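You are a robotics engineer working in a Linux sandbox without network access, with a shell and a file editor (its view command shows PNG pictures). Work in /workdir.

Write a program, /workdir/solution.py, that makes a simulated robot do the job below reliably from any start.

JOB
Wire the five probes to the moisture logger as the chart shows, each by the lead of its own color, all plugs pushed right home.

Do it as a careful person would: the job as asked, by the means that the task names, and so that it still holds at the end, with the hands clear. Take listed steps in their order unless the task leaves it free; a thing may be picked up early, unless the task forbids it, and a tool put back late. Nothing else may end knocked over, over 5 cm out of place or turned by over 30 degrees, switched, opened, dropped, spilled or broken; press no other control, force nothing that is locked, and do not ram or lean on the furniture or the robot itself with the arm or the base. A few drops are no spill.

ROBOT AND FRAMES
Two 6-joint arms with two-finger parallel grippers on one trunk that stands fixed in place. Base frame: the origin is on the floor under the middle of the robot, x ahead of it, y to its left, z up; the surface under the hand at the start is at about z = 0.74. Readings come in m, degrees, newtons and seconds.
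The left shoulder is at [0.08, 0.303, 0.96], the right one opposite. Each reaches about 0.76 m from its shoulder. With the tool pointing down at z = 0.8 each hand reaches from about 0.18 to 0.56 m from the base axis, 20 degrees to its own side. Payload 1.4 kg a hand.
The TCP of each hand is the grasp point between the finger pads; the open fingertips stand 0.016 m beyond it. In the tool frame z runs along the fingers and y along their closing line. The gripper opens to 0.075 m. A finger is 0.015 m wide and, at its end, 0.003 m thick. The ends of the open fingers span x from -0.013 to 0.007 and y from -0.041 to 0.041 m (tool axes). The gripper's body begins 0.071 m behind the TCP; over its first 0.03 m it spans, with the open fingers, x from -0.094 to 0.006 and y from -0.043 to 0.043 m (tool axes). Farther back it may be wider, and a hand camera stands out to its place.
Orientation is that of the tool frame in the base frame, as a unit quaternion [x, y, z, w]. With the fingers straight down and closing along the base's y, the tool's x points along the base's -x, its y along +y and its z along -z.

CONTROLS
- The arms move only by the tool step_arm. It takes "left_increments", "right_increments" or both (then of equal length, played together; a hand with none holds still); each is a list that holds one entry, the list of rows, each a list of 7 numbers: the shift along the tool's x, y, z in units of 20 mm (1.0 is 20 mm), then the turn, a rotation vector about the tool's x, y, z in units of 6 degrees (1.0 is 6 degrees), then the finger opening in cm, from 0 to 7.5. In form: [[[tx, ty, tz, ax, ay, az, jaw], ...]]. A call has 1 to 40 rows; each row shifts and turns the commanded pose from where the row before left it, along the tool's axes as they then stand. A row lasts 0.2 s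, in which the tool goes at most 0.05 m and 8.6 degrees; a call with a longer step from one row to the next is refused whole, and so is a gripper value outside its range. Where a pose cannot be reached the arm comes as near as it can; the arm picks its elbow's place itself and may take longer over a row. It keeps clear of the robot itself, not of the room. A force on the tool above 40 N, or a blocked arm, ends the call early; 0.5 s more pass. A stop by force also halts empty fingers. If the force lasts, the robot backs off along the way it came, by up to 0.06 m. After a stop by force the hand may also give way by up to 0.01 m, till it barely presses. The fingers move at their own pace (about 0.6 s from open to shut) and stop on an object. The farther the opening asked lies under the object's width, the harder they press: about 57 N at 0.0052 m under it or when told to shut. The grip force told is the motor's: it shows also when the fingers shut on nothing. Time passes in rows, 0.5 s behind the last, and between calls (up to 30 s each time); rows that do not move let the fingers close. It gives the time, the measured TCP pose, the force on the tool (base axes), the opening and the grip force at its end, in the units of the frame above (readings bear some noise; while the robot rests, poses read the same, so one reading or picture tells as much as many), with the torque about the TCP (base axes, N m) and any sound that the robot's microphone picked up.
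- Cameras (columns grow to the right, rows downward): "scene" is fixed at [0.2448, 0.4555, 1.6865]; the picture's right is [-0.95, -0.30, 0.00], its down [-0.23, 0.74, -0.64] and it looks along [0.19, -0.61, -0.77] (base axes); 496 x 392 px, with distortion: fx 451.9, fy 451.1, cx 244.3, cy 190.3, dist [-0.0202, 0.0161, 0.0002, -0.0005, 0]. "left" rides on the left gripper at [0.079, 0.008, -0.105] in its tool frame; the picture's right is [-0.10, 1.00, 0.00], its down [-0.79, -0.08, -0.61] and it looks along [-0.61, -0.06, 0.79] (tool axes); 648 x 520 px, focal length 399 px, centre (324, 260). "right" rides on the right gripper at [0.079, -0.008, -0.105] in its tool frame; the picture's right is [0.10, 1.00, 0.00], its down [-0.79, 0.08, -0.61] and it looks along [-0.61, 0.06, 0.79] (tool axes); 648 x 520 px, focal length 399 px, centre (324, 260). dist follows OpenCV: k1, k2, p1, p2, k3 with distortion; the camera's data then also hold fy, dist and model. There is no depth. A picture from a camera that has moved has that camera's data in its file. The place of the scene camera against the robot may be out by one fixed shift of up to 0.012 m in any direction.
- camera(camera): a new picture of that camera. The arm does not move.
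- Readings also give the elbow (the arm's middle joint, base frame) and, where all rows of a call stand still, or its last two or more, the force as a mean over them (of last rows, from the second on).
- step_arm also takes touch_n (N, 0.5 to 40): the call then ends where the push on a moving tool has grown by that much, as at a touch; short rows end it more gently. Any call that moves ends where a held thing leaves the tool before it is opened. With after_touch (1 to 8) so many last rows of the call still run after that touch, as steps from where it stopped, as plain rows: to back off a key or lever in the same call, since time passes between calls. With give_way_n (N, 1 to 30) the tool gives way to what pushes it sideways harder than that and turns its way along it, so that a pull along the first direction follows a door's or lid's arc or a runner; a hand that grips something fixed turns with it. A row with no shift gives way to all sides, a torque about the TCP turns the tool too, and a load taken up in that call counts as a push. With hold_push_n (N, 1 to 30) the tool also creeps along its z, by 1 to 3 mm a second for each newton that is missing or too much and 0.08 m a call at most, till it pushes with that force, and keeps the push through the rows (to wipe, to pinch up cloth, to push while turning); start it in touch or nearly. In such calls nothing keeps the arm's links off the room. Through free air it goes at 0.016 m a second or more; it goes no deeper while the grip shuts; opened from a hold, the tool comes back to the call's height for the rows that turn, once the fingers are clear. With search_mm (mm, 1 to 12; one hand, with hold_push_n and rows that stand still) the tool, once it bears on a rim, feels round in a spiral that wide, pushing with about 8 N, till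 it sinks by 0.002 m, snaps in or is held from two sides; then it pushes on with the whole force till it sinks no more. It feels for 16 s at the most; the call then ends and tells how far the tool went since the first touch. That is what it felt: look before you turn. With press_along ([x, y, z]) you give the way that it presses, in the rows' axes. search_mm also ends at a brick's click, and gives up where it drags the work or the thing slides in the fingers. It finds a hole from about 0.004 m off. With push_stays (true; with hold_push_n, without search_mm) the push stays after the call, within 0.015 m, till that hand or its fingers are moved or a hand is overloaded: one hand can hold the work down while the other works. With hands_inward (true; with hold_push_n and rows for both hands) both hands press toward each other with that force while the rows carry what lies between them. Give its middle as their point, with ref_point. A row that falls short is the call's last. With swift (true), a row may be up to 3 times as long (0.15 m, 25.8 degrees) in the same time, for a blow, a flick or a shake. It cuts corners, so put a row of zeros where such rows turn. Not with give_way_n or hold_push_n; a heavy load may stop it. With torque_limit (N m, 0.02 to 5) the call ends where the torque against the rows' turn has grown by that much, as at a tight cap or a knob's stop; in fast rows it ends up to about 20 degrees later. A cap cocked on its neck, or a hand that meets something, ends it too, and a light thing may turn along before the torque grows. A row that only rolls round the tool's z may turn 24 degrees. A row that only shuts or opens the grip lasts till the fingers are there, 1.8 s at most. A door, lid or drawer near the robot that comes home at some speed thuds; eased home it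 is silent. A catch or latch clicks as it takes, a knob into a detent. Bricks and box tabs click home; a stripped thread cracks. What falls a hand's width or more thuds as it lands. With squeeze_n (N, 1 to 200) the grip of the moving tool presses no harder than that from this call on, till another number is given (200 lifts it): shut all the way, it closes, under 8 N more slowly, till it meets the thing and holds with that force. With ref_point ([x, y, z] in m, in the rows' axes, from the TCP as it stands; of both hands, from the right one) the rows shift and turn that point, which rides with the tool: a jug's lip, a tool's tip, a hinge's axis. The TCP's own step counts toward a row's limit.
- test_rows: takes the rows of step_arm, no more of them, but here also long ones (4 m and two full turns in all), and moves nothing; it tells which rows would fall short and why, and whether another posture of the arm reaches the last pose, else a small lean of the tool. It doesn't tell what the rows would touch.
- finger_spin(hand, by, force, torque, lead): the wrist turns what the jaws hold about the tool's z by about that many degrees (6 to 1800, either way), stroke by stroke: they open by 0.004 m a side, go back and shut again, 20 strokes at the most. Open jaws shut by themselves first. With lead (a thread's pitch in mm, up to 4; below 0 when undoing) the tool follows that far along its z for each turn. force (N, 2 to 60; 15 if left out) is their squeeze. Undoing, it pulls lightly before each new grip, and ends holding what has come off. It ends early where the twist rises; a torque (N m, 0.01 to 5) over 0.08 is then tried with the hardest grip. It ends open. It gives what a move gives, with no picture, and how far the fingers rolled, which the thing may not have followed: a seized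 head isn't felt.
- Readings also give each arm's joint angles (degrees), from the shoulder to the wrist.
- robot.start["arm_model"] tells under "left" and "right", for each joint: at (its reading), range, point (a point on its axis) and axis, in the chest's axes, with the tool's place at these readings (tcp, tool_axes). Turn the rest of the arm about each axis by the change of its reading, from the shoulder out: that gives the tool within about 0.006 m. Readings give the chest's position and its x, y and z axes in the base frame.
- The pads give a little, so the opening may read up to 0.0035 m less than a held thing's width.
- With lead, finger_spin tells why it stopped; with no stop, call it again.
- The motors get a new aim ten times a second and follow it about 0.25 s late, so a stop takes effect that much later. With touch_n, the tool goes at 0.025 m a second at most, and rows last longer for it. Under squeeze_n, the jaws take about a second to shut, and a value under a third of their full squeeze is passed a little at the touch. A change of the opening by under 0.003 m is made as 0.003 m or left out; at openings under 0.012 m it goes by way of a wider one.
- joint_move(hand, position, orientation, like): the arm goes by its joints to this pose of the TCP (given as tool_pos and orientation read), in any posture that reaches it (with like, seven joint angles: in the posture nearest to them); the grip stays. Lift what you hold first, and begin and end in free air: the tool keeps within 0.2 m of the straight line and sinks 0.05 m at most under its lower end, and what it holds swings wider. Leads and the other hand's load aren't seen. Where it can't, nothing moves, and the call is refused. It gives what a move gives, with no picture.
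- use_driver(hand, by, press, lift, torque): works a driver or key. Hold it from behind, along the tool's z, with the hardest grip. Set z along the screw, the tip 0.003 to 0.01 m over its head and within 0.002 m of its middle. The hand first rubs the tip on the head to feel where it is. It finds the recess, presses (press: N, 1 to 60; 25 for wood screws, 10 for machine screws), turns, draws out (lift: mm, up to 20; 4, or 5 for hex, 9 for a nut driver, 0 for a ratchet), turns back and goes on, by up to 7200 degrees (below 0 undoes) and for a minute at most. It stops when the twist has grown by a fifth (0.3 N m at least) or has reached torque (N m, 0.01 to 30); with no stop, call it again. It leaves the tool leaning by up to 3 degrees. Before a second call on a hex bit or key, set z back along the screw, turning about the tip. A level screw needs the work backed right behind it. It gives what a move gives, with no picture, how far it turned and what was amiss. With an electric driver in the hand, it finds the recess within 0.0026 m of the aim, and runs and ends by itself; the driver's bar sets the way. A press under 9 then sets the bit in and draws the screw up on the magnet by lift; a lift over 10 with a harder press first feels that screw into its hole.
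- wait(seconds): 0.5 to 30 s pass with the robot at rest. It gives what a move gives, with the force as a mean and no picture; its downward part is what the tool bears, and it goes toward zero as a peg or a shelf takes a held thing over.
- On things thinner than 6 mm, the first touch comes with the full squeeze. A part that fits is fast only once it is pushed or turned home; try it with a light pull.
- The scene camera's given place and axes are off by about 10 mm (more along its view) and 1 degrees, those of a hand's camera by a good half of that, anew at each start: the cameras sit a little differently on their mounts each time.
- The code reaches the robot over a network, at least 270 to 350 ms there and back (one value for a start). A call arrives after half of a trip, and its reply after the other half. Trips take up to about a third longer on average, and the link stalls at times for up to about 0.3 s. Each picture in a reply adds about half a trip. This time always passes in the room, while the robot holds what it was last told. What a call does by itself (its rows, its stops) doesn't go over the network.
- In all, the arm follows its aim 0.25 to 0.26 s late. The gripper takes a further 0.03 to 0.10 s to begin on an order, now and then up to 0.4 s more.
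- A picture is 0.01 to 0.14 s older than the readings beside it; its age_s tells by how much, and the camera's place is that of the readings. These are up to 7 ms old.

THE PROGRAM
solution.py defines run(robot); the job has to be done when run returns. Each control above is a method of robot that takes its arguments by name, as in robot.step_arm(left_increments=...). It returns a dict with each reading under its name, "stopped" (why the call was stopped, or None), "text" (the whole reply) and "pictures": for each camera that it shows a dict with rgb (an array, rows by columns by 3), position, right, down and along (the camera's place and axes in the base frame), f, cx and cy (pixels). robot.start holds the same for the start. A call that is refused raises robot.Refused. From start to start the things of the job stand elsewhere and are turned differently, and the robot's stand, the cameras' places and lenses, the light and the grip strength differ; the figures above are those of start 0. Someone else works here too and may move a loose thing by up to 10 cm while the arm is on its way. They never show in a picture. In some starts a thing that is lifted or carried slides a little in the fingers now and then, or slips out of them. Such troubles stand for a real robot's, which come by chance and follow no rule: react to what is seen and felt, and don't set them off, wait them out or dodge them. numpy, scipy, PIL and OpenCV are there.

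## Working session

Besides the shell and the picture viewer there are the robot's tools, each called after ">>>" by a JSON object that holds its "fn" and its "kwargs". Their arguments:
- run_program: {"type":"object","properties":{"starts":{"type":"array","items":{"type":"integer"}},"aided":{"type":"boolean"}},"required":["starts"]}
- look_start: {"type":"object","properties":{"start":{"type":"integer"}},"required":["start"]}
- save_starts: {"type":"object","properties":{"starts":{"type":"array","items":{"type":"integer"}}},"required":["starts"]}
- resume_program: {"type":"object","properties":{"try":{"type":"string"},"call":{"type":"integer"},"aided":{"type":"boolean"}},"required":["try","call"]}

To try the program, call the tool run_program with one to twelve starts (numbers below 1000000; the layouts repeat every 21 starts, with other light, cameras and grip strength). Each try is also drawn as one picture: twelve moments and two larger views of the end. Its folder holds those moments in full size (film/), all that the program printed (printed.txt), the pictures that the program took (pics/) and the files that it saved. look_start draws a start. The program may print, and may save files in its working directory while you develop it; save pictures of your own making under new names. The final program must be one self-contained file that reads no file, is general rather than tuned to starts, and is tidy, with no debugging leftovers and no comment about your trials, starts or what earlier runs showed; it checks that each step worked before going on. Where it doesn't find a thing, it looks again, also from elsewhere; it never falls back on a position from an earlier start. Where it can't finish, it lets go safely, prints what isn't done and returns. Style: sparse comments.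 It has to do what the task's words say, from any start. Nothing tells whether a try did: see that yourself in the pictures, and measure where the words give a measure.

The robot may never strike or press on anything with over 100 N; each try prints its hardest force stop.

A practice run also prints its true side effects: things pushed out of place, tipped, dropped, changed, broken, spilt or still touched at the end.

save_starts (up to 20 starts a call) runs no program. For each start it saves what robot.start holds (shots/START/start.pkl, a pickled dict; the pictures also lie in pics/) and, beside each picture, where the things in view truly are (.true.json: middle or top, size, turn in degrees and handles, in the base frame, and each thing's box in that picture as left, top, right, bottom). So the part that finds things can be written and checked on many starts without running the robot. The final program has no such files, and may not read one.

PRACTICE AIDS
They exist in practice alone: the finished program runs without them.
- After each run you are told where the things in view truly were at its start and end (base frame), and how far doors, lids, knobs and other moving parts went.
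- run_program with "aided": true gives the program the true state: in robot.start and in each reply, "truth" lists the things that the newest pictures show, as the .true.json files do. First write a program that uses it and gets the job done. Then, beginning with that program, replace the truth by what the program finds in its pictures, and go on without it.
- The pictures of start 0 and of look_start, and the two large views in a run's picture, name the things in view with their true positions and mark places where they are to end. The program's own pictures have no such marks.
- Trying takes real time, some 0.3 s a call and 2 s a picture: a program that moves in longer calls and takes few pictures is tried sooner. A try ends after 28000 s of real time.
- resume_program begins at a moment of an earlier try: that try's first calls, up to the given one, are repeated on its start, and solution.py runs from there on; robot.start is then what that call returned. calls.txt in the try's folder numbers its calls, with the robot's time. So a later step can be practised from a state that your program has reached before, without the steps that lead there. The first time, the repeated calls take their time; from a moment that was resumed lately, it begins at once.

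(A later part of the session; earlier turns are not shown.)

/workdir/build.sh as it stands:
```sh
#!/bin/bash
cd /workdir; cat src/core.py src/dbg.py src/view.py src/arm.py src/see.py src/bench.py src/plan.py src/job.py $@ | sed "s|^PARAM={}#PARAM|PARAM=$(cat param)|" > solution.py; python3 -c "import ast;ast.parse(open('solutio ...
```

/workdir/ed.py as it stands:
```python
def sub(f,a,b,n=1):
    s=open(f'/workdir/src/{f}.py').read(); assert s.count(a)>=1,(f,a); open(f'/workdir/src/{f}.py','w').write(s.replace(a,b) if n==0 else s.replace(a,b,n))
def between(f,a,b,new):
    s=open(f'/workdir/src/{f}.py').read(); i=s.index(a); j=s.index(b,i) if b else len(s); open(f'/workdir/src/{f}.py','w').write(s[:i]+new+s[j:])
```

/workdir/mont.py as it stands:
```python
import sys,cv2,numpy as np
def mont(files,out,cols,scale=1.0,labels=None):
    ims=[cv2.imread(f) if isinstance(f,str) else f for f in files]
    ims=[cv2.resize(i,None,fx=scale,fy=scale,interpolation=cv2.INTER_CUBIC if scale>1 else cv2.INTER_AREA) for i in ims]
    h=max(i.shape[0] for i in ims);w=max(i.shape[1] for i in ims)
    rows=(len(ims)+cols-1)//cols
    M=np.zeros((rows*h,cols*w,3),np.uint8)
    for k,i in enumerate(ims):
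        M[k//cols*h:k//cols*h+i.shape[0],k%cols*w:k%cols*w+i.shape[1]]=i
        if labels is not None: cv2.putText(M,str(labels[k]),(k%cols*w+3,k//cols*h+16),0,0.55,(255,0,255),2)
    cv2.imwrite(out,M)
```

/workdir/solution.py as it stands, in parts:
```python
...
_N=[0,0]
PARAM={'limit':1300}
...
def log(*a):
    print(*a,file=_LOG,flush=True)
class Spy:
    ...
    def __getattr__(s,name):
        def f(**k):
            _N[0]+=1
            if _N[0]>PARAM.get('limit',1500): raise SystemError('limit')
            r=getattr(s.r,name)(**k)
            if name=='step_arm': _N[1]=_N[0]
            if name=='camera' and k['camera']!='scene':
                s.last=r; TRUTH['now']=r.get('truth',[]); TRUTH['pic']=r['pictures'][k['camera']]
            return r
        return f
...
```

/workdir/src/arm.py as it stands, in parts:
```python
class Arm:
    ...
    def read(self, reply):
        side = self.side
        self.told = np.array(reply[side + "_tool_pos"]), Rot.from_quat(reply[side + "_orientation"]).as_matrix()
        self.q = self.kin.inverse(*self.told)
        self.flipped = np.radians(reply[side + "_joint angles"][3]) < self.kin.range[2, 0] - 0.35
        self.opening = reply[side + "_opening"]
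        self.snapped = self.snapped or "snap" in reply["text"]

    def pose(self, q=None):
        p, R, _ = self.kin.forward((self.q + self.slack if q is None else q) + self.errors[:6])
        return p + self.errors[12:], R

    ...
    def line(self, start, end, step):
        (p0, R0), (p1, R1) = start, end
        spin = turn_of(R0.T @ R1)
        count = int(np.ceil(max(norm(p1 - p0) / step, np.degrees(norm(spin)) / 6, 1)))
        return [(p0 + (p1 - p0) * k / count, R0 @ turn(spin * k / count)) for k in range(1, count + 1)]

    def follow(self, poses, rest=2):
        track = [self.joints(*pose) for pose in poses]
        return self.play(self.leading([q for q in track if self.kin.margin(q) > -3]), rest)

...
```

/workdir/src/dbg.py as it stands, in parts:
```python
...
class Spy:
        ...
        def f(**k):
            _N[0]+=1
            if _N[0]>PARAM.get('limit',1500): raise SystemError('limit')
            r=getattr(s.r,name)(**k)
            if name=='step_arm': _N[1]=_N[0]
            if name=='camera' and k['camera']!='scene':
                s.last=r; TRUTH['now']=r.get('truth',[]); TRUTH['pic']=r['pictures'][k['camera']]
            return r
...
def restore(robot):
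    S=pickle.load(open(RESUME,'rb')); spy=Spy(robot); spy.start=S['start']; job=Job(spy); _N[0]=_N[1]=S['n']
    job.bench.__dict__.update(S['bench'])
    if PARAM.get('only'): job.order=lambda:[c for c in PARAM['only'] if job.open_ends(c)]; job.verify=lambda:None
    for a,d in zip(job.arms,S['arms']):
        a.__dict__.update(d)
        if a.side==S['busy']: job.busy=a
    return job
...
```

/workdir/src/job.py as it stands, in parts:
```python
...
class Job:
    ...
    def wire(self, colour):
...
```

View /workdir/runs/044_start112/film.png

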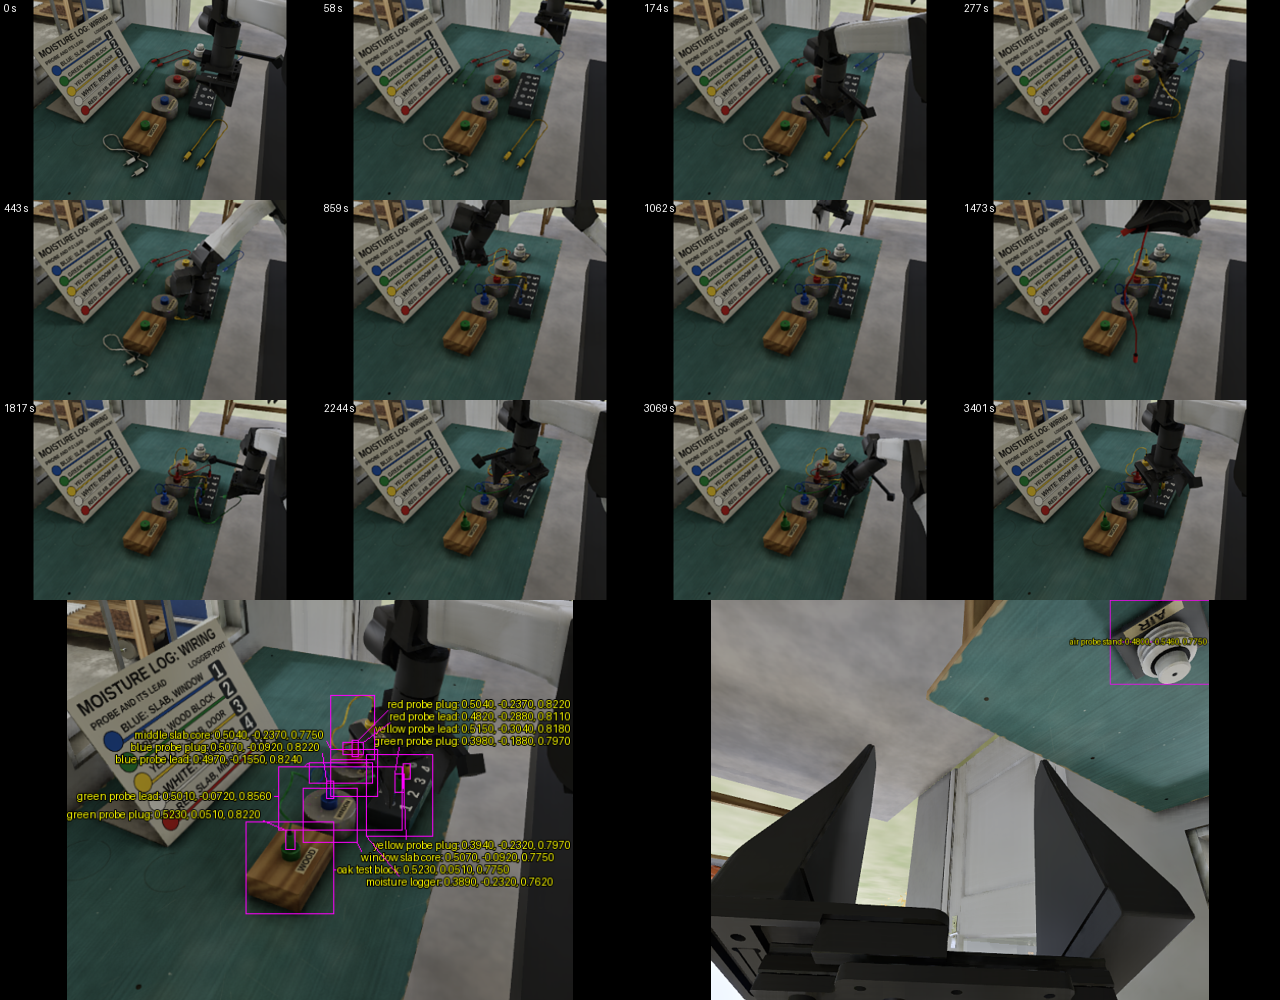

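```bash
cd /workdir && awk '/CHECKPOINT 312/,/CHECKPOINT 382/' runs/044_start112/log.txt | cut -c1-220 | head -90
```

```text
CHECKPOINT 312
#313 right t 726.9 p [ 208.2 -560.2 1052.2] lag [-0.4 -1.   1.1 -1.1 -0.7 -0.6] F [ 3.7 -3.7  3.6] open 24.0 0.1 elbow 94.8 94.8 
#315 left t 733.5 p [453.5 198.4 903.4] lag [-0.1  1.2  0.3 -0.2 -0.3 -0.2] F [-0.1  0.3  2.5] open 75.0 0.0 elbow 64.3 64.6 
#316 pic left p [453.5 198.4 903.4]
located white [475.4 196.1 746.5][52.  85.4] [516.  171.  746.5][51.8 85.5] 1 views TRUE 
plan white port inf
  by plug left [475.4 196.1 746.5] 0.0 17.0
  by plug left [516.  171.  746.5] 0.0 17.0
  by plug left [475.4 196.1 746.5] 6.0 23.0
  by plug left [516.  171.  746.5] 11.3 28.4
grasp left 0.0065 [475.4 196.1 746.5] cost 0.0 [180.   0.   0.] 0.031
#318 left t 741.2 p [475.3 196.9 815.5] lag [-0.2  1.2  0.4 -0.4  0.6  0.4] F [ 0.3 -0.8  3.5] open 30.6 0.0 elbow 80.0 79.9 
#319 pic left p [475.3 196.9 815.5]
  seen 319 (array([-0.6,  0.4,  0. ]), array([52.5, 85.1]))
#320 left t 743.6 p [470.6 197.9 778.7] lag [-0.2  1.4 -0.2 -0.5  0.6 -0.5] F [-4.7 -0.4  2.1] open 30.6 0.0 elbow 83.3 83.3 
#321 pic left p [470.6 197.9 778.7]
  seen 321 (array([-0.4,  0.1,  0. ]), array([52.4, 85.2]))
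#322 left t 745.5 p [473.1 192.9 771.9] lag [ 0.3  1.3 -0.2 -0.9  0.5  0.5] F [-3.7  1.   1.5] open 30.6 0.0 elbow 83.3 83.2 
#323 left t 747.6 p [474.4 194.7 753.2] lag [ 0.3  1.4  0.5 -0.3 -0.5  0.5] F [0.9 0.8 3. ] open 30.6 0.0 elbow 84.1 84.1 
#324 left t 749.1 p [473.7 195.7 750.8] lag [ 0.3  1.6 -0.8 -1.5  0.6  0.4] F [-10.    3.    2.8] open 30.9 0.3 elbow 83.7 83.8 
#325 left t 750.6 p [473.6 196.4 750.4] lag [ 0.1  2.  -0.  -0.2 -0.   0.1] F [-6.1  1.2  5.3] open 30.6 0.0 elbow 83.7 83.6 
  off [-1.4  0.6  5.6]
#326 left t 752.9 p [471.4 197.4 750.4] lag [ 0.1  1.9  0.1 -0.8  0.   0.3] F [-3.4  0.9  5.8] open 12.0 18.5 elbow 83.6 83.5 
#327 left t 754.1 p [471.4 197.6 750.4] lag [ 0.2  1.9  0.  -0.8  0.   0.2] F [-5.7  0.5  4.7] open 12.0 50.8 elbow 83.6 83.6 
  off3 [-1.3  3.   5.6]
#328 left t 756.7 p [472.2 195.9 814.2] lag [ 0.3 -1.2 -1.3  0.7 -0.7  0.3] F [-2.5  0.8 -4.1] open 11.7 48.4 elbow 80.4 80.5 
  holds True 0.0117
put down 17.0 (array([381.9, -44.9, 740. ]), array([-16.5, -98.6]))
hoist [381.9 -44.9 740. ] [644.3 240.3 740. ] 17.0 [ 72.8 -55.6]
#329 left t 765.7 p [ 473.5  196.3 1380.8] lag [ 0.3 -1.1  0.  -1.8  0.4 -0.6] F [2.2 0.3 1.5] open 11.7 49.1 elbow 47.8 47.9 
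#330 left t 767.0 p [ 473.3  196.  1381. ] lag [ 0.2 -1.  -0.1 -1.7  0.4 -0.5] F [2.5 1.3 0.5] open 11.7 49.1 elbow 47.8 48.0 
#331 left t 771.7 p [ 655.6  192.4 1375.4] lag [-0.3  1.  -0.4 -1.8 -0.8 -0.5] F [-9.8  3.2 -6.8] open 11.7 49.1 elbow 47.4 47.4 
#332 left t 776.1 p [ 648.5  189.1 1215.7] lag [-0.3  1.4 -0.6  1.1 -0.6  0.4] F [ 0.8 -1.3  2.7] open 11.7 48.8 elbow 48.7 48.7 
#333 left t 785.0 p [383.5 -15.5 753.7] lag [ 0.3  0.9  0.3 -0.3 -0.5 -0.4] F [ 1.4 -1.2  1.5] open 11.7 48.5 elbow 66.1 66.0 
#334 left t 786.0 p [388.3 -14.5 753.6] lag [ 0.3  1.   0.1  0.5 -0.8 -0.1] F [1.4 0.  1.9] open 11.7 48.7 elbow 66.1 66.2 
#335 left t 787.3 p [388.1 -15.2 753.1] lag [ 0.3  0.9  0.2  0.5 -0.6 -0. ] F [ 2.2 -1.5  2. ] open 23.7 0.1 elbow 66.2 66.0 
#336 left t 789.2 p [387.6 -14.  797.9] lag [ 0.3 -1.7 -1.3  0.9 -0.7  0.1] F [ 0.2  0.7 -3.6] open 23.7 0.2 elbow 63.2 63.1 ['heard: thud, thud']
CHECKPOINT 336
#337 left t 793.5 p [369.2  -1.  894.6] lag [-0.5 -1.5  0.3 -0.3 -0.5  0.6] F [ 7.9 -9.   1.5] open 74.4 0.0 elbow 49.0 49.0 
#338 pic left p [367.1  -3.1 894.6]
located white 1 views TRUE 
plan white port inf
#339 left t 797.3 p [333.4  35.6 963.2] lag [-0.2 -1.1  0.3 -0.2  0.6 -0.2] F [ 5.  -6.   1.9] open 74.4 0.1 elbow 70.9 71.0 
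#340 pic left p [333.4  35.6 963.2]
#341 left t 802.4 p [322.1 -33.3 970.7] lag [ 0.2  1.1 -0.9  0.4  0.4  0.4] F [-5.2  7.8 -3.6] open 74.4 0.0 elbow 68.3 68.3 
#342 pic left p [324.5 -31.4 970.7]
#343 left t 810.2 p [402.1  40.4 971.9] lag [-0.5  0.8 -0.3 -0.1 -0.6 -0.6] F [-3.8  1.1 -0.7] open 74.4 0.1 elbow 65.4 65.4 
#344 pic left p [400.3  38.  971.9]
  lid 342 0.53 [0.5 0.6] share 0.48
  traced white [340, 342, 344] 9 0.02
#345 left t 820.0 p [ 280.7  527.1 1044.8] lag [-0.8 -1.1  1.  -1.1  0.3  1.1] F [4.8 2.9 5. ] open 74.4 0.1 elbow 91.6 91.6 
#346 left t 822.3 p [ 211.4  558.6 1050.9] lag [-0.8 -0.9  0.7 -0.7  0.3  0.2] F [2.9 3.8 5.7] open 74.4 0.1 elbow 96.6 96.6 
#348 right t 829.2 p [ 393.6 -211.7 1016.9] lag [ 0.1  0.8 -0.8  0.5  0.2 -0.6] F [-7.1 -2.1 -5. ] open 74.7 0.1 elbow 76.4 76.4 
#349 pic right p [ 393.6 -211.7 1016.9]
  lid 349 0.35 [-0.8  0.2] share 0.26
  lid wide 0.35 [-0.8  0.2] 0
#350 right t 835.4 p [ 467.3 -257.4 1031.1] lag [-0.4  1.4 -1.4  0.9  0.4 -0.9] F [-6.3 -1.3 -3.6] open 74.7 0.0 elbow 66.8 66.9 
#351 pic right p [ 467.3 -257.4 1031.1]
#352 right t 843.3 p [ 418.9 -135.6 1024.4] lag [ 0.3 -1.1  0.2 -0.4  0.6  0.8] F [3.8 1.  1.2] open 74.7 0.1 elbow 73.1 73.0 
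#353 pic right p [ 420.  -138.1 1024.4]
  lid 351 0.56 [-0.9 -0.4] share 0.74
  lid 353 0.62 [ 3.3 -0.6] share 0.75
  traced white [340, 342, 344, 349, 351, 353] 121 0.47
located white 6 views TRUE 
plan white port inf
  by cord right [ 635.4 -118.1  895.6] 45.31 22.23 0.09
grasp right 0.002 [ 635.4 -118.1  895.6] cost 45.3 [-52.  15.  24.] 0.04853333972255114
#355 right t 859.3 p [ 600.8 -109.2  967.3] lag [ 0.3  1.3 -0.8 -0.7  0.7 -0.7] F [-11.5  -7.4  -3.5] open 48.9 0.1 elbow 41.6 41.5 
#356 pic right p [ 600.8 -109.2  967.3]
  seen 356 None
CHECKPOINT 355
#357 right t 865.4 p [359.9 -47.3 904.7] lag [ 0.1 -1.5  0.4  0.7 -0.5  0.8] F [8.6 6.8 0.9] open 74.7 0.2 elbow 66.4 66.7 
#358 pic right p [359.9 -47.3 904.7]
located white 1 views TRUE 
plan white port inf
#359 right t 869.0 p [324.5 -86.  974.3] lag [-0.2 -1.2  0.8 -0.6 -0.4 -0.6] F [5.3 5.9 3.2] open 74.7 0.1 elbow 81.1 81.1 
#360 pic right p [323.  -84.1 974.3]
  lid 360 0.38 [0.  0.4] share 0.29
  lid wide 0.38 [0.  0.4] 0
#361 right t 875.1 p [407.6 -89.5 981.7] lag [-0.1  0.9 -0.7  0.5 -0.4 -0.5] F [-6.3 -4.4 -4.1] open 74.7 0.0 elbow 71.4 71.5 
#362 pic right p [407.6 -89.5 981.7]
#363 right t 883.0 p [310.7   0.3 976.8] lag [ 0.3 -1.4  0.6 -0.4  0.4  0.8] F [6.  5.5 1.7] open 74.7 0.0 elbow 77.4 77.5 
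#364 pic right p [312.8  -1.5 976.8]
  lid 362 0.37 [-0.2 -2.2] share 0.27
  lid wide 0.37 [-0.2 -2.2] 0
  traced white [360, 362, 364] 0 0.0
#365 right t 889.3 p [ 316.5 -249.   982.5] lag [-0.3 -1.1  0.6  0.6 -0.6 -0.8] F [4.7 1.8 1.8] open 74.7 0.0 elbow 95.4 95.3 
#366 pic right p [ 316.1 -247.2  982.5]
  lid 366 0.61 [-1.5 -0.4] share 0.93
#367 right t 894.4 p [ 389.9 -289.9  983. ] lag [-0.1  0.9 -0.9  0.5 -0.4 -0.7] F [-5.7 -0.4 -2.9] open 74.7 0.1 elbow 88.2 88.3 
```

```bash
cd /workdir && python3 - <<'EOF'
from ed import *
sub('dbg',"            if name=='step_arm': _N[1]=_N[0]\n","""            if name=='step_arm': _N[1]=_N[0]
            if name=='step_arm' and PARAM.get('scene',9999)<=_N[0]:
                c=s.r.camera(camera='scene'); cv2.imwrite(f'sc{_N[0]}.png',c['pictures']['scene']['rgb'][...,2::-1]); log('  scene',_N[0],[(t['name'],t['centre']) for t in c.get('truth',[]) if PARAM['only'][0] in t['name']])
""")
EOF
echo "{'resume':'/workdir/runs/044_start112/ck312.pkl','limit':337,'only':['white'],'scene':327}" > param; ./build.sh; grep -n "^PARAM" solution.py; sed -n 308,316p runs/044_start112/calls.txt | cut -c1-150
```

```text
173:PARAM={'resume':'/workdir/runs/044_start112/ck312.pkl','limit':337,'only':['white'],'scene':327}
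308 713.4 s step_arm
309 715.0 s step_arm
310 717.0 s step_arm
311 718.2 s step_arm
312 720.1 s step_arm
313 726.9 s step_arm
314 728.0 s joint_move
315 733.5 s step_arm
316 733.9 s camera
```

>>> {"fn": "resume_program", "kwargs": {"try": "044_start112", "call": 312, "aided": true}}

```text
start 112: the program crashed; ended at 800 s after 36 calls; force stops 0; side effects: ml white lead b on the floor; picture: runs/045_start112/film.png
truly, at the start (base frame, m): blue probe lead middle [0.314, -0.591, 0.742]; blue probe plug middle [0.335, -0.465, 0.746], turned -21.0 degrees; blue probe plug middle [0.38, -0.482, 0.746], turned -21.0 degrees; green probe lead middle [0.679, -0.357, 0.743]; green probe plug middle [0.65, -0.232, 0.746], turned 165.0 degrees; green probe plug middle [0.698, -0.23, 0.746], turned 174.0 degrees; yellow probe lead middle [0.312, -0.033, 0.742]; yellow probe plug middle [0.321, 0.095, 0.746], turned -15.0 degrees; yellow probe plug middle [0.367, 0.082, 0.746], turned -15.0 degrees; white probe lead middle [0.572, 0.126, 0.743]; white probe plug middle [0.488, 0.19, 0.746], turned 137.0 degrees; white probe plug middle [0.529, 0.164, 0.747], turned -156.0 degrees; red probe lead middle [0.595, -0.511, 0.743]; red probe plug middle [0.641, -0.392, 0.746], turned -6.0 degrees; red probe plug middle [0.682, -0.418, 0.746], turned 137.0 degrees; door slab core middle [0.506, -0.373, 0.775], turned -98.0 degrees
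truly, at the end (base frame, m): blue probe lead middle [0.486, -0.149, 0.824]; blue probe plug middle [0.382, -0.141, 0.797], turned -55.0 degrees; blue probe plug middle [0.507, -0.091, 0.822], turned -45.0 degrees; green probe lead middle [0.679, -0.357, 0.743]; green probe plug middle [0.65, -0.232, 0.746], turned 165.0 degrees; green probe plug middle [0.698, -0.23, 0.746], turned 174.0 degrees; yellow probe lead middle [0.505, -0.293, 0.829]; white probe lead middle [0.27, 0.137, 0.016]; white probe plug middle [0.159, 0.108, 0.055], turned -26.0 degrees; white probe plug middle [0.2, 0.114, 0.007], turned -11.0 degrees; red probe lead middle [0.595, -0.511, 0.743]; red probe plug middle [0.641, -0.392, 0.746], turned -6.0 degrees; red probe plug middle [0.682, -0.418, 0.746], turned 137.0 degrees; window slab core middle [0.507, -0.092, 0.775], turned -93.0 degrees; oak test block middle [0.524, 0.051, 0.775], turned -93.0 degrees; moisture logger middle [0.38, -0.231, 0.762], turned -88.0 degrees
Traceback (most recent call last):
  File "solution.py", line 2221, in run
    job.wire(colour)
    ~~~~~~~~^^^^^^^^
  File "solution.py", line 2185, in wire
    moves = 0 if self.advance(colour, self.open_ends(colour)[0], 9 + 4 * moves) else moves + 1
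                 ~~~~~~~~~~~~^^^^^^^^^^^^^^^^^^^^^^^^^^^^^^^^^^^^^^^^^^^^^^^^^^
  File "solution.py", line 2151, in advance
    views = look(colour)
  File "solution.py", line 1684, in locate
    views += self.inspect(target)
             ~~~~~~~~~~~~^^^^^^^^
  File "solution.py", line 1667, in inspect
    views = list(filter(None, (self.glance(target, distance, roll) for roll in rolls)))
  File "solution.py", line 1667, in <genexpr>
    views = list(filter(None, (self.glance(target, distance, roll) for roll in rolls)))
                               ~~~~~~~~~~~^^^^^^^^^^^^^^^^^^^^^^^^
  File "solution.py", line 1585, in glance
    return arm.look()
           ~~~~~~~~^^
  File "solution.py", line 407, in look
    picture = self.robot.camera(camera=self.side)["pictures"][self.side]
              ~~~~~~~~~~~~~~~~~^^^^^^^^^^^^^^^^^^
  File "solution.py", line 184, in f
    if _N[0]>PARAM.get('limit',1500): raise SystemError('limit')
                                      ^^^^^^^^^^^^^^^^^^^^^^^^^^
SystemError: limit
```

```bash
cd /workdir && grep "scene\|heard" runs/045_start112/log.txt | cut -c1-250; python3 -c "
import cv2,glob
from mont import mont
fs=sorted(glob.glob('runs/045_start112/sc*.png'))
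mont([cv2.imread(f) for f in fs[1:10]],'v/a.png',3,1.0,[f[-9:] for f in fs[1:10]])"
```

```text
  scene 327 [('white probe lead', [0.568, 0.127, 0.743]), ('white probe plug', [0.484, 0.192, 0.746]), ('white probe plug', [0.528, 0.165, 0.747])]
  scene 328 [('white probe lead', [0.567, 0.132, 0.768]), ('white probe plug', [0.485, 0.191, 0.807]), ('white probe plug', [0.53, 0.17, 0.76])]
  scene 329 [('white probe lead', [0.49, 0.194, 1.178]), ('white probe plug', [0.479, 0.181, 1.386]), ('white probe plug', [0.493, 0.185, 0.983])]
  scene 330 [('white probe lead', [0.49, 0.195, 1.178]), ('white probe plug', [0.479, 0.181, 1.387]), ('white probe plug', [0.492, 0.185, 0.983])]
  scene 331 [('white probe lead', [0.7, 0.184, 1.186]), ('white probe plug', [0.661, 0.174, 1.39]), ('white probe plug', [0.717, 0.175, 0.992])]
  scene 332 [('white probe lead', [0.658, 0.191, 1.012]), ('white probe plug', [0.658, 0.175, 1.22]), ('white probe plug', [0.66, 0.182, 0.817])]
  scene 333 [('white probe lead', [0.423, 0.166, 0.754]), ('white probe plug', [0.396, -0.026, 0.75]), ('white probe plug', [0.498, 0.297, 0.75])]
  scene 334 [('white probe lead', [0.385, 0.173, 0.755]), ('white probe plug', [0.396, -0.026, 0.749]), ('white probe plug', [0.407, 0.322, 0.75])]
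  scene 335 [('white probe lead', [0.341, 0.171, 0.748]), ('white probe plug', [0.396, -0.019, 0.75]), ('white probe plug', [0.307, 0.317, 0.751])]
  scene 336 [('white probe lead', [0.232, 0.016, 0.331]), ('white probe plug', [0.218, 0.014, 0.518]), ('white probe plug', [0.26, 0.086, 0.195])]
  scene 337 [('white probe lead', [0.27, 0.137, 0.016]), ('white probe plug', [0.159, 0.108, 0.055]), ('white probe plug', [0.2, 0.114, 0.007])]
#337 left t 799.2 p [371.2  -0.8 895.4] lag [-0.3 -1.3  0.1  0.   0.7  0.5] F [ 8.9 -8.9  1.8] open 74.4 0.0 elbow 49.1 49.2 ['heard: thud']
```

View /workdir/v/a.png

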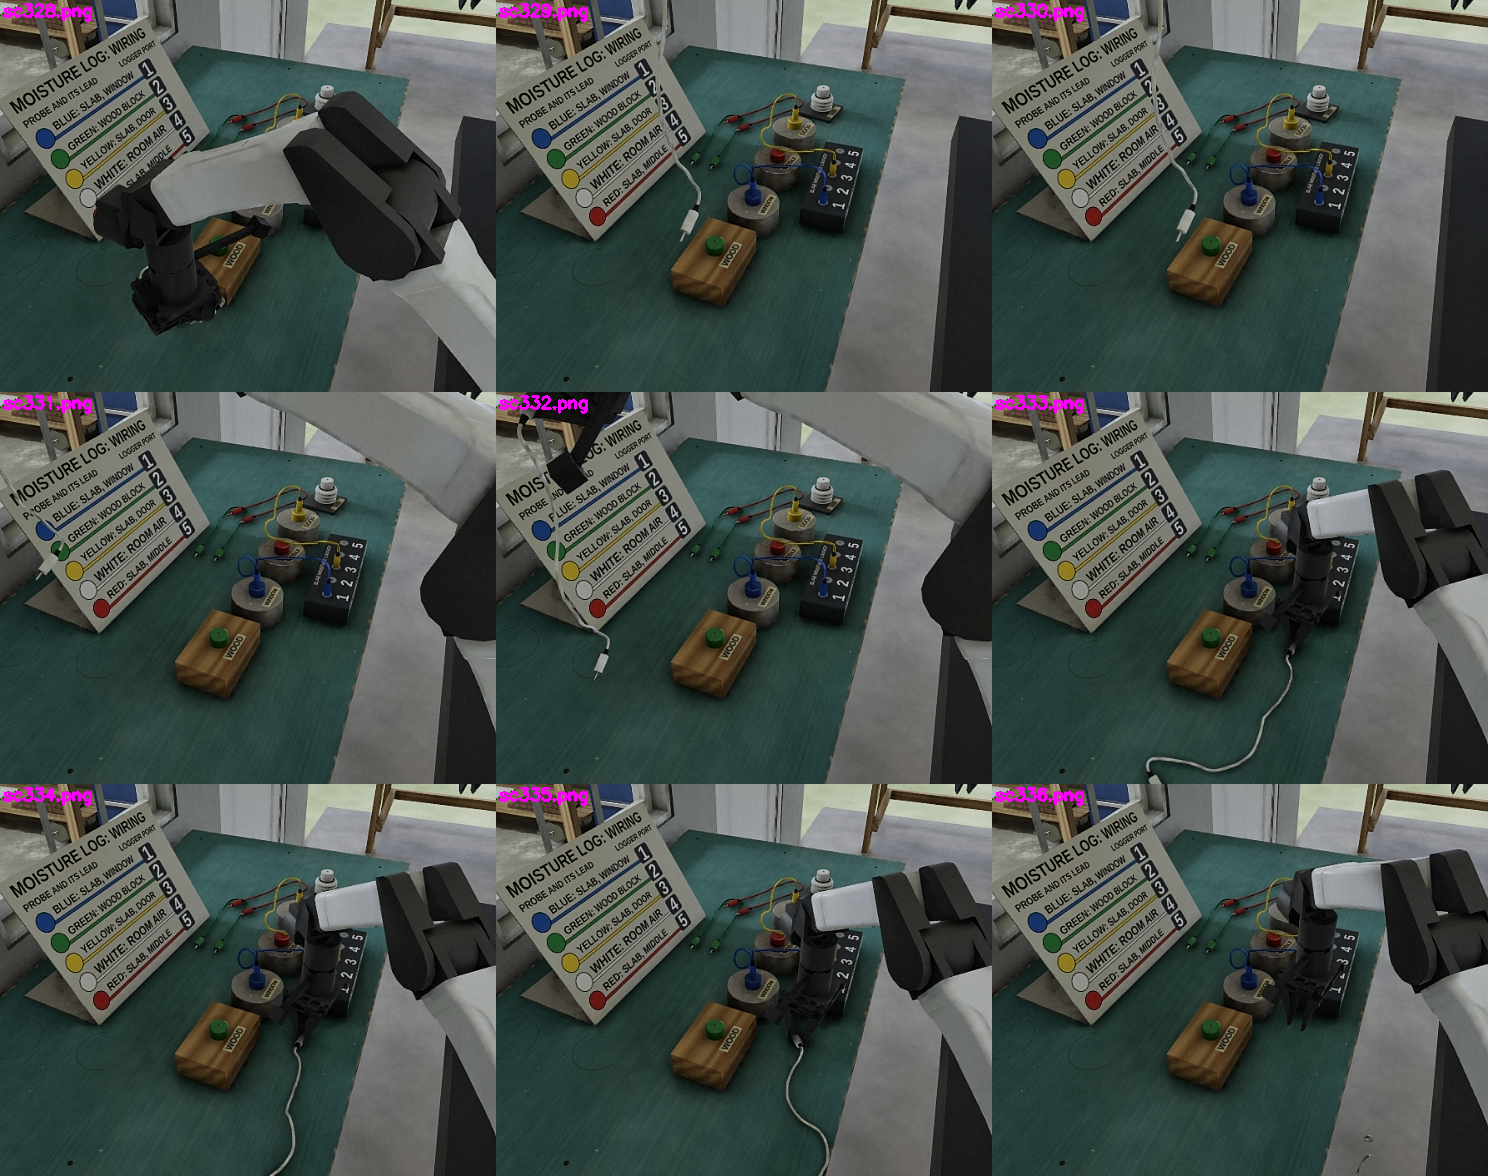

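```bash
cd /workdir && cat > src/e31.py <<'EOF'


def run(robot):
    job = restore(robot)
    spy = job.robot
    count = [0]
    def shot(tag):
        c = robot.camera(camera='scene'); count[0] += 1
        cv2.imwrite(f'x{count[0]:02d}.png', c['pictures']['scene']['rgb'][..., 2::-1])
        log('  shot', count[0], tag, c.get('t'), [(t['name'][-4:], t['centre'], t.get('tilt'), t.get('yaw')) for t in c.get('truth', []) if 'white' in t['name']])
    def convey(arm, *stages):
        for poses in stages[:-1]:
            arm.follow([pose for a, b in zip([arm.pose()] + poses, poses) for pose in arm.line(a, b, 0.022)], 4)
        shot('hang'); robot.wait(seconds=5); shot('hang')
        for k in range(0, len(stages[-1]), 3):
            poses = stages[-1][k:k + 3]
            arm.follow([pose for a, b in zip([arm.pose()] + poses, poses) for pose in arm.line(a, b, 0.022)], 0)
            shot(str(arm.pose()[0] * 1000))
        for k in range(8):
            shot('rest'); robot.wait(seconds=0.5)
        raise SystemError
    job.convey = convey
    job.wire('white')
EOF
echo "{'resume':'/workdir/runs/044_start112/ck312.pkl','limit':400,'only':['white']}" > param; ./build.sh src/e31.py
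```

```text
(no output)
```

>>> {"fn": "resume_program", "kwargs": {"try": "044_start112", "call": 312, "aided": true}}

```text
start 112: the program crashed; ended at 816 s after 53 calls; force stops 0; side effects: ml white lead a is still touched; picture: runs/046_start112/film.png
truly, at the start (base frame, m): blue probe lead middle [0.314, -0.591, 0.742]; blue probe plug middle [0.335, -0.465, 0.746], turned -21.0 degrees; blue probe plug middle [0.38, -0.482, 0.746], turned -21.0 degrees; green probe lead middle [0.679, -0.357, 0.743]; green probe plug middle [0.65, -0.232, 0.746], turned 165.0 degrees; green probe plug middle [0.698, -0.23, 0.746], turned 174.0 degrees; yellow probe lead middle [0.312, -0.033, 0.742]; yellow probe plug middle [0.321, 0.095, 0.746], turned -15.0 degrees; yellow probe plug middle [0.367, 0.082, 0.746], turned -15.0 degrees; white probe lead middle [0.572, 0.126, 0.743]; white probe plug middle [0.488, 0.19, 0.746], turned 137.0 degrees; white probe plug middle [0.529, 0.164, 0.747], turned -156.0 degrees; red probe lead middle [0.595, -0.511, 0.743]; red probe plug middle [0.641, -0.392, 0.746], turned -6.0 degrees; red probe plug middle [0.682, -0.418, 0.746], turned 137.0 degrees; door slab core middle [0.506, -0.373, 0.775], turned -98.0 degrees
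truly, at the end (base frame, m): blue probe lead middle [0.486, -0.149, 0.824]; blue probe plug middle [0.507, -0.091, 0.822], turned -45.0 degrees; green probe lead middle [0.679, -0.357, 0.743]; green probe plug middle [0.65, -0.232, 0.746], turned 165.0 degrees; green probe plug middle [0.698, -0.23, 0.746], turned 174.0 degrees; yellow probe lead middle [0.505, -0.293, 0.829]; yellow probe plug middle [0.506, -0.374, 0.822], turned 58.0 degrees; white probe lead middle [0.444, 0.141, 0.754]; white probe plug middle [0.397, -0.025, 0.749], turned 93.0 degrees; white probe plug middle [0.57, 0.202, 0.75], turned 130.0 degrees; red probe lead middle [0.595, -0.511, 0.743]; red probe plug middle [0.641, -0.392, 0.746], turned -6.0 degrees; red probe plug middle [0.682, -0.418, 0.746], turned 137.0 degrees; window slab core middle [0.507, -0.092, 0.775], turned -93.0 degrees; oak test block middle [0.524, 0.051, 0.775], turned -93.0 degrees; moisture logger middle [0.38, -0.231, 0.762], turned -88.0 degrees
Traceback (most recent call last):
  File "solution.py", line 2255, in run
    job.wire('white')
    ~~~~~~~~^^^^^^^^^
  File "solution.py", line 2185, in wire
    moves = 0 if self.advance(colour, self.open_ends(colour)[0], 9 + 4 * moves) else moves + 1
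                 ~~~~~~~~~~~~^^^^^^^^^^^^^^^^^^^^^^^^^^^^^^^^^^^^^^^^^^^^^^^^^^
  File "solution.py", line 2159, in advance
    self.move_by_plug(colour, end, grasp)
    ~~~~~~~~~~~~~~~~~^^^^^^^^^^^^^^^^^^^^
  File "solution.py", line 1929, in move_by_plug
    self.put_down(grasp.arm, colour, end, gripped(grasp))
    ~~~~~~~~~~~~~^^^^^^^^^^^^^^^^^^^^^^^^^^^^^^^^^^^^^^^^
  File "solution.py", line 1919, in put_down
    done = self.hoist(arm, lay)
  File "solution.py", line 1898, in hoist
    return self.convey(arm, glide(arm, (p, roll_of(arm)), (at_height(p, HOIST_Z), lay.roll), 16),
           ~~~~~~~~~~~^^^^^^^^^^^^^^^^^^^^^^^^^^^^^^^^^^^^^^^^^^^^^^^^^^^^^^^^^^^^^^^^^^^^^^^^^^^
  File "solution.py", line 2253, in convey
    raise SystemError
SystemError
```

```bash
cd /workdir && grep "shot\|heard" runs/046_start112/log.txt | cut -c1-250; python3 -c "
import cv2,glob
from mont import mont
fs=sorted(glob.glob('runs/046_start112/x*.png'))
mont([cv2.imread(f)[100:,:400] for f in fs[1:13]],'v/a.png',4,0.95,[f[-7:] for f in fs[1:13]])"
```

```text
  shot 1 hang None [('lead', [0.66, 0.191, 1.01], None, None), ('plug', [0.659, 0.176, 1.218], 123, -11.0), ('plug', [0.662, 0.183, 0.815], 68, 5.0)]
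  shot 2 hang None [('lead', [0.659, 0.192, 1.009], None, None), ('plug', [0.659, 0.176, 1.217], 123, -11.0), ('plug', [0.661, 0.183, 0.815], 68, 5.0)]
  shot 3 [ 616.   200.2 1167.4] None [('lead', [0.625, 0.201, 0.958], None, None), ('plug', [0.624, 0.188, 1.163], 119, -11.0), ('plug', [0.643, 0.187, 0.766], 66, 12.0)]
  shot 4 [ 556.3  224.1 1097.8] None [('lead', [0.556, 0.228, 0.907], None, None), ('plug', [0.562, 0.213, 1.093], 109, -10.0), ('plug', [0.609, 0.204, 0.75], 69, 28.0)]
  shot 5 [ 483.5  211.6 1014.1] None [('lead', [0.498, 0.221, 0.852], None, None), ('plug', [0.492, 0.203, 1.011], 98, -13.0), ('plug', [0.602, 0.203, 0.75], 69, 40.0)]
  shot 6 [443.3 144.5 945.3] None [('lead', [0.47, 0.187, 0.806], None, None), ('plug', [0.451, 0.132, 0.94], 91, -21.0), ('plug', [0.597, 0.203, 0.75], 70, 94.0)]
  shot 7 [420.3  67.9 870.4] None [('lead', [0.462, 0.163, 0.776], None, None), ('plug', [0.429, 0.057, 0.865], 90, -37.0), ('plug', [0.593, 0.202, 0.75], 69, 116.0)]
  shot 8 [397.9  -6.8 794.9] None [('lead', [0.456, 0.138, 0.755], None, None), ('plug', [0.407, -0.019, 0.789], 90, 64.0), ('plug', [0.587, 0.202, 0.75], 70, 133.0)]
  shot 9 [385.9 -12.2 757.2] None [('lead', [0.448, 0.14, 0.754], None, None), ('plug', [0.398, -0.025, 0.75], 90, 82.0), ('plug', [0.577, 0.202, 0.75], 70, 131.0)]
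  shot 10 rest None [('lead', [0.445, 0.141, 0.754], None, None), ('plug', [0.398, -0.025, 0.75], 90, 77.0), ('plug', [0.573, 0.202, 0.75], 70, 130.0)]
  shot 11 rest None [('lead', [0.444, 0.141, 0.754], None, None), ('plug', [0.398, -0.025, 0.75], 90, 80.0), ('plug', [0.572, 0.202, 0.75], 70, 129.0)]
  shot 12 rest None [('lead', [0.444, 0.141, 0.754], None, None), ('plug', [0.398, -0.025, 0.75], 90, 83.0), ('plug', [0.571, 0.202, 0.75], 70, 129.0)]
  shot 13 rest None [('lead', [0.444, 0.141, 0.754], None, None), ('plug', [0.398, -0.025, 0.75], 90, 85.0), ('plug', [0.571, 0.202, 0.75], 70, 129.0)]
  shot 14 rest None [('lead', [0.444, 0.141, 0.754], None, None), ('plug', [0.397, -0.025, 0.749], 90, 87.0), ('plug', [0.571, 0.202, 0.75], 70, 129.0)]
  shot 15 rest None [('lead', [0.444, 0.141, 0.754], None, None), ('plug', [0.397, -0.025, 0.749], 90, 87.0), ('plug', [0.571, 0.202, 0.75], 70, 130.0)]
  shot 16 rest None [('lead', [0.444, 0.141, 0.754], None, None), ('plug', [0.397, -0.025, 0.749], 90, 89.0), ('plug', [0.571, 0.202, 0.75], 70, 130.0)]
  shot 17 rest None [('lead', [0.444, 0.141, 0.754], None, None), ('plug', [0.397, -0.025, 0.749], 90, 91.0), ('plug', [0.57, 0.202, 0.75], 70, 130.0)]
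```

View /workdir/v/a.png

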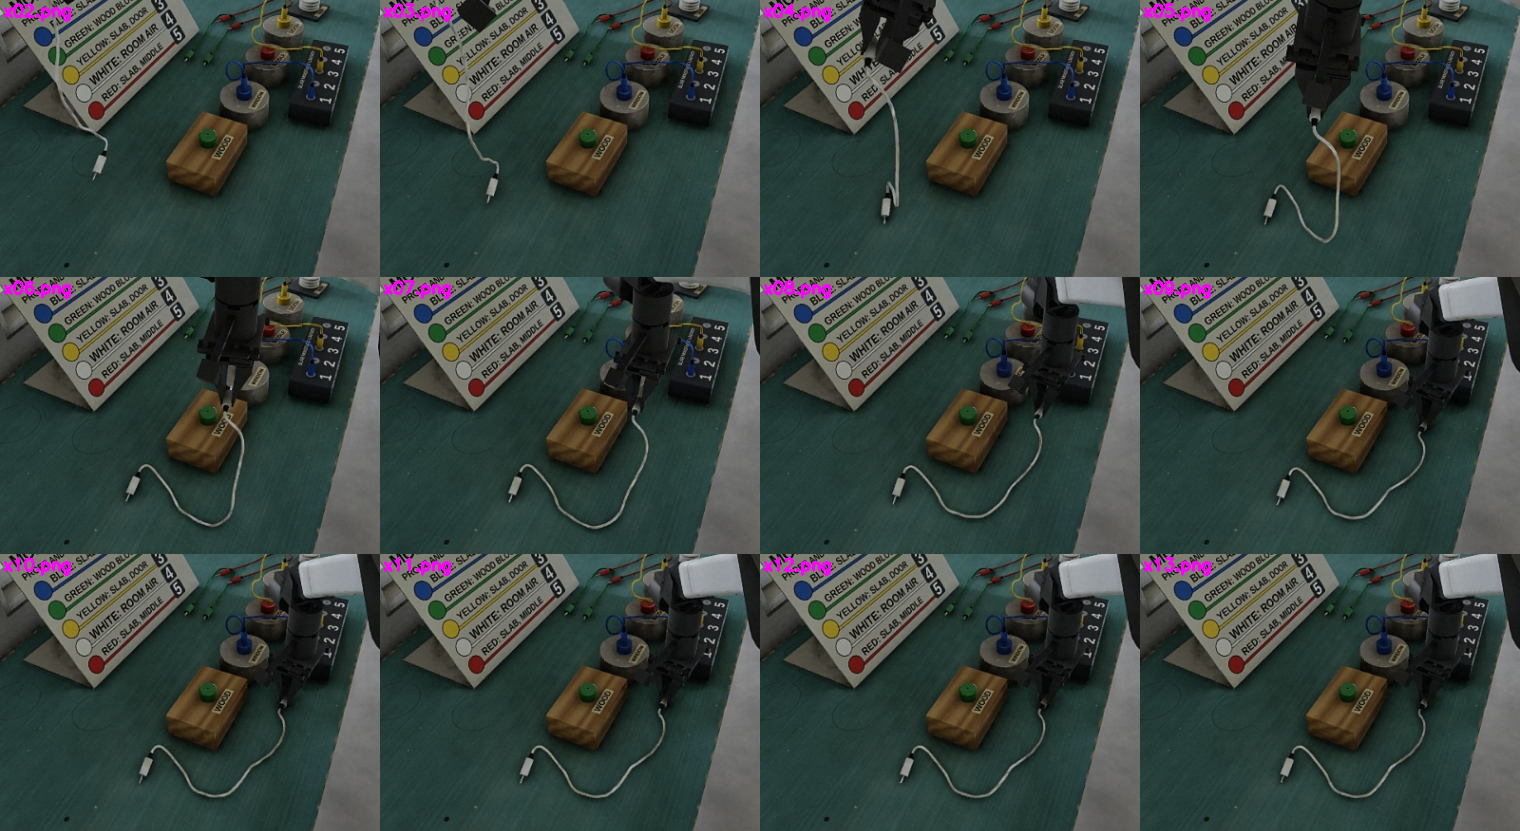

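```bash
cd /workdir && python3 - <<'EOF'
s=open('src/e31.py').read()
i=s.index("        shot('hang'); robot"); j=s.index("        raise SystemError")
s=s[:i]+"""        robot.wait(seconds=PARAM['wait']); shot('hang')
        poses = stages[-1]
        arm.follow([pose for a, b in zip([arm.pose()] + poses, poses) for pose in arm.line(a, b, PARAM['step'])], 0)
        for k in range(16):
            shot('rest')
"""+s[j:]
open('src/e31.py','w').write(s)
EOF
echo "{'resume':'/workdir/runs/044_start112/ck312.pkl','limit':400,'only':['white'],'wait':25,'step':0.022}" > param; ./build.sh src/e31.py
```

```text
(no output)
```

>>> {"fn": "resume_program", "kwargs": {"try": "044_start112", "call": 312, "aided": true}}

```text
start 112: the program crashed; ended at 820 s after 39 calls; force stops 0; side effects: ml white lead a is still touched; picture: runs/047_start112/film.png
truly, at the start (base frame, m): blue probe lead middle [0.314, -0.591, 0.742]; blue probe plug middle [0.335, -0.465, 0.746], turned -21.0 degrees; blue probe plug middle [0.38, -0.482, 0.746], turned -21.0 degrees; green probe lead middle [0.679, -0.357, 0.743]; green probe plug middle [0.65, -0.232, 0.746], turned 165.0 degrees; green probe plug middle [0.698, -0.23, 0.746], turned 174.0 degrees; yellow probe lead middle [0.312, -0.033, 0.742]; yellow probe plug middle [0.321, 0.095, 0.746], turned -15.0 degrees; yellow probe plug middle [0.367, 0.082, 0.746], turned -15.0 degrees; white probe lead middle [0.572, 0.126, 0.743]; white probe plug middle [0.488, 0.19, 0.746], turned 137.0 degrees; white probe plug middle [0.529, 0.164, 0.747], turned -156.0 degrees; red probe lead middle [0.595, -0.511, 0.743]; red probe plug middle [0.641, -0.392, 0.746], turned -6.0 degrees; red probe plug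 middle [0.682, -0.418, 0.746], turned 137.0 degrees; door slab core middle [0.506, -0.373, 0.775], turned -98.0 degrees
truly, at the end (base frame, m): blue probe lead middle [0.486, -0.149, 0.824]; blue probe plug middle [0.507, -0.091, 0.822], turned -45.0 degrees; green probe lead middle [0.679, -0.357, 0.743]; green probe plug middle [0.65, -0.232, 0.746], turned 165.0 degrees; green probe plug middle [0.698, -0.23, 0.746], turned 174.0 degrees; yellow probe lead middle [0.505, -0.293, 0.829]; yellow probe plug middle [0.506, -0.374, 0.822], turned 58.0 degrees; white probe lead middle [0.312, 0.104, 0.683]; white probe plug middle [0.399, -0.028, 0.748], turned -10.0 degrees; white probe plug middle [0.3, 0.16, 0.524], turned 37.0 degrees; red probe lead middle [0.595, -0.511, 0.743]; red probe plug middle [0.641, -0.392, 0.746], turned -6.0 degrees; red probe plug middle [0.682, -0.418, 0.746], turned 137.0 degrees; window slab core middle [0.507, -0.092, 0.775], turned -93.0 degrees; oak test block middle [0.524, 0.051, 0.775], turned -93.0 degrees; moisture logger middle [0.38, -0.231, 0.762], turned -88.0 degrees
Traceback (most recent call last):
  File "solution.py", line 2253, in run
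    job.wire('white')
    ~~~~~~~~^^^^^^^^^
  File "solution.py", line 2185, in wire
    moves = 0 if self.advance(colour, self.open_ends(colour)[0], 9 + 4 * moves) else moves + 1
                 ~~~~~~~~~~~~^^^^^^^^^^^^^^^^^^^^^^^^^^^^^^^^^^^^^^^^^^^^^^^^^^
  File "solution.py", line 2159, in advance
    self.move_by_plug(colour, end, grasp)
    ~~~~~~~~~~~~~~~~~^^^^^^^^^^^^^^^^^^^^
  File "solution.py", line 1929, in move_by_plug
    self.put_down(grasp.arm, colour, end, gripped(grasp))
    ~~~~~~~~~~~~~^^^^^^^^^^^^^^^^^^^^^^^^^^^^^^^^^^^^^^^^
  File "solution.py", line 1919, in put_down
    done = self.hoist(arm, lay)
  File "solution.py", line 1898, in hoist
    return self.convey(arm, glide(arm, (p, roll_of(arm)), (at_height(p, HOIST_Z), lay.roll), 16),
           ~~~~~~~~~~~^^^^^^^^^^^^^^^^^^^^^^^^^^^^^^^^^^^^^^^^^^^^^^^^^^^^^^^^^^^^^^^^^^^^^^^^^^^
  File "solution.py", line 2251, in convey
    raise SystemError
SystemError
```

```bash
cd /workdir && grep "shot\|heard" runs/047_start112/log.txt | cut -c1-250; tail -19 runs/047_start112/calls.txt; python3 -c "
import cv2,glob
from mont import mont
fs=sorted(glob.glob('runs/047_start112/x*.png'))
mont([cv2.imread(f)[180:,100:400] for f in fs[1:16]],'v/a.png',5,1.0,[f[-7:] for f in fs[1:16]])"
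```

```text
  shot 1 hang None [('lead', [0.659, 0.191, 1.006], None, None), ('plug', [0.659, 0.176, 1.214], 122, -11.0), ('plug', [0.661, 0.182, 0.811], 68, 5.0)]
  shot 2 rest None [('lead', [0.434, 0.162, 0.754], None, None), ('plug', [0.395, -0.026, 0.749], 90, 29.0), ('plug', [0.521, 0.286, 0.75], 70, -168.0)]
  shot 3 rest None [('lead', [0.421, 0.166, 0.754], None, None), ('plug', [0.398, -0.028, 0.749], 90, -7.0), ('plug', [0.493, 0.3, 0.75], 70, -160.0)]
  shot 4 rest None [('lead', [0.409, 0.169, 0.755], None, None), ('plug', [0.399, -0.028, 0.749], 90, -7.0), ('plug', [0.462, 0.311, 0.75], 70, -152.0)]
  shot 5 rest None [('lead', [0.397, 0.171, 0.755], None, None), ('plug', [0.399, -0.028, 0.749], 90, -6.0), ('plug', [0.433, 0.318, 0.75], 70, -143.0)]
  shot 6 rest None [('lead', [0.384, 0.171, 0.755], None, None), ('plug', [0.4, -0.028, 0.749], 90, -7.0), ('plug', [0.401, 0.321, 0.75], 70, -133.0)]
  shot 7 rest None [('lead', [0.371, 0.169, 0.756], None, None), ('plug', [0.401, -0.029, 0.749], 90, -10.0), ('plug', [0.369, 0.32, 0.75], 70, -124.0)]
  shot 8 rest None [('lead', [0.357, 0.166, 0.756], None, None), ('plug', [0.402, -0.029, 0.749], 90, -12.0), ('plug', [0.337, 0.316, 0.75], 70, -119.0)]
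  shot 9 rest None [('lead', [0.332, 0.153, 0.757], None, None), ('plug', [0.402, -0.03, 0.748], 90, -14.0), ('plug', [0.294, 0.302, 0.752], 56, -151.0)]
  shot 10 rest None [('lead', [0.312, 0.062, 0.697], None, None), ('plug', [0.399, -0.028, 0.748], 90, -10.0), ('plug', [0.305, -0.014, 0.579], 40, 57.0)]
  shot 11 rest None [('lead', [0.294, 0.119, 0.689], None, None), ('plug', [0.399, -0.028, 0.748], 90, -11.0), ('plug', [0.239, 0.235, 0.56], 105, 24.0)]
  shot 12 rest None [('lead', [0.312, 0.065, 0.695], None, None), ('plug', [0.399, -0.028, 0.748], 90, -12.0), ('plug', [0.308, 0.01, 0.571], 35, 47.0)]
  shot 13 rest None [('lead', [0.306, 0.107, 0.683], None, None), ('plug', [0.399, -0.028, 0.748], 90, -11.0), ('plug', [0.273, 0.171, 0.523], 72, 29.0)]
  shot 14 rest None [('lead', [0.3, 0.106, 0.682], None, None), ('plug', [0.399, -0.028, 0.748], 90, -11.0), ('plug', [0.251, 0.174, 0.524], 77, 29.0)]
  shot 15 rest None [('lead', [0.309, 0.074, 0.689], None, None), ('plug', [0.399, -0.028, 0.748], 90, -11.0), ('plug', [0.292, 0.04, 0.545], 41, 43.0)]
  shot 16 rest None [('lead', [0.309, 0.108, 0.683], None, None), ('plug', [0.399, -0.028, 0.748], 90, -10.0), ('plug', [0.288, 0.177, 0.527], 74, 35.0)]
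  shot 17 rest None [('lead', [0.299, 0.085, 0.684], None, None), ('plug', [0.399, -0.028, 0.748], 90, -10.0), ('plug', [0.249, 0.087, 0.527], 59, 39.0)]
333 801.6 s wait
334 801.9 s camera
335 810.5 s step_arm
336 810.9 s camera
337 811.5 s camera
338 812.0 s camera
339 812.5 s camera
340 813.1 s camera
341 813.6 s camera
342 814.1 s camera
343 814.6 s camera
344 815.2 s camera
345 815.8 s camera
346 816.3 s camera
347 816.9 s camera
348 817.5 s camera
349 818.1 s camera
350 818.6 s camera
351 819.1 s camera
```

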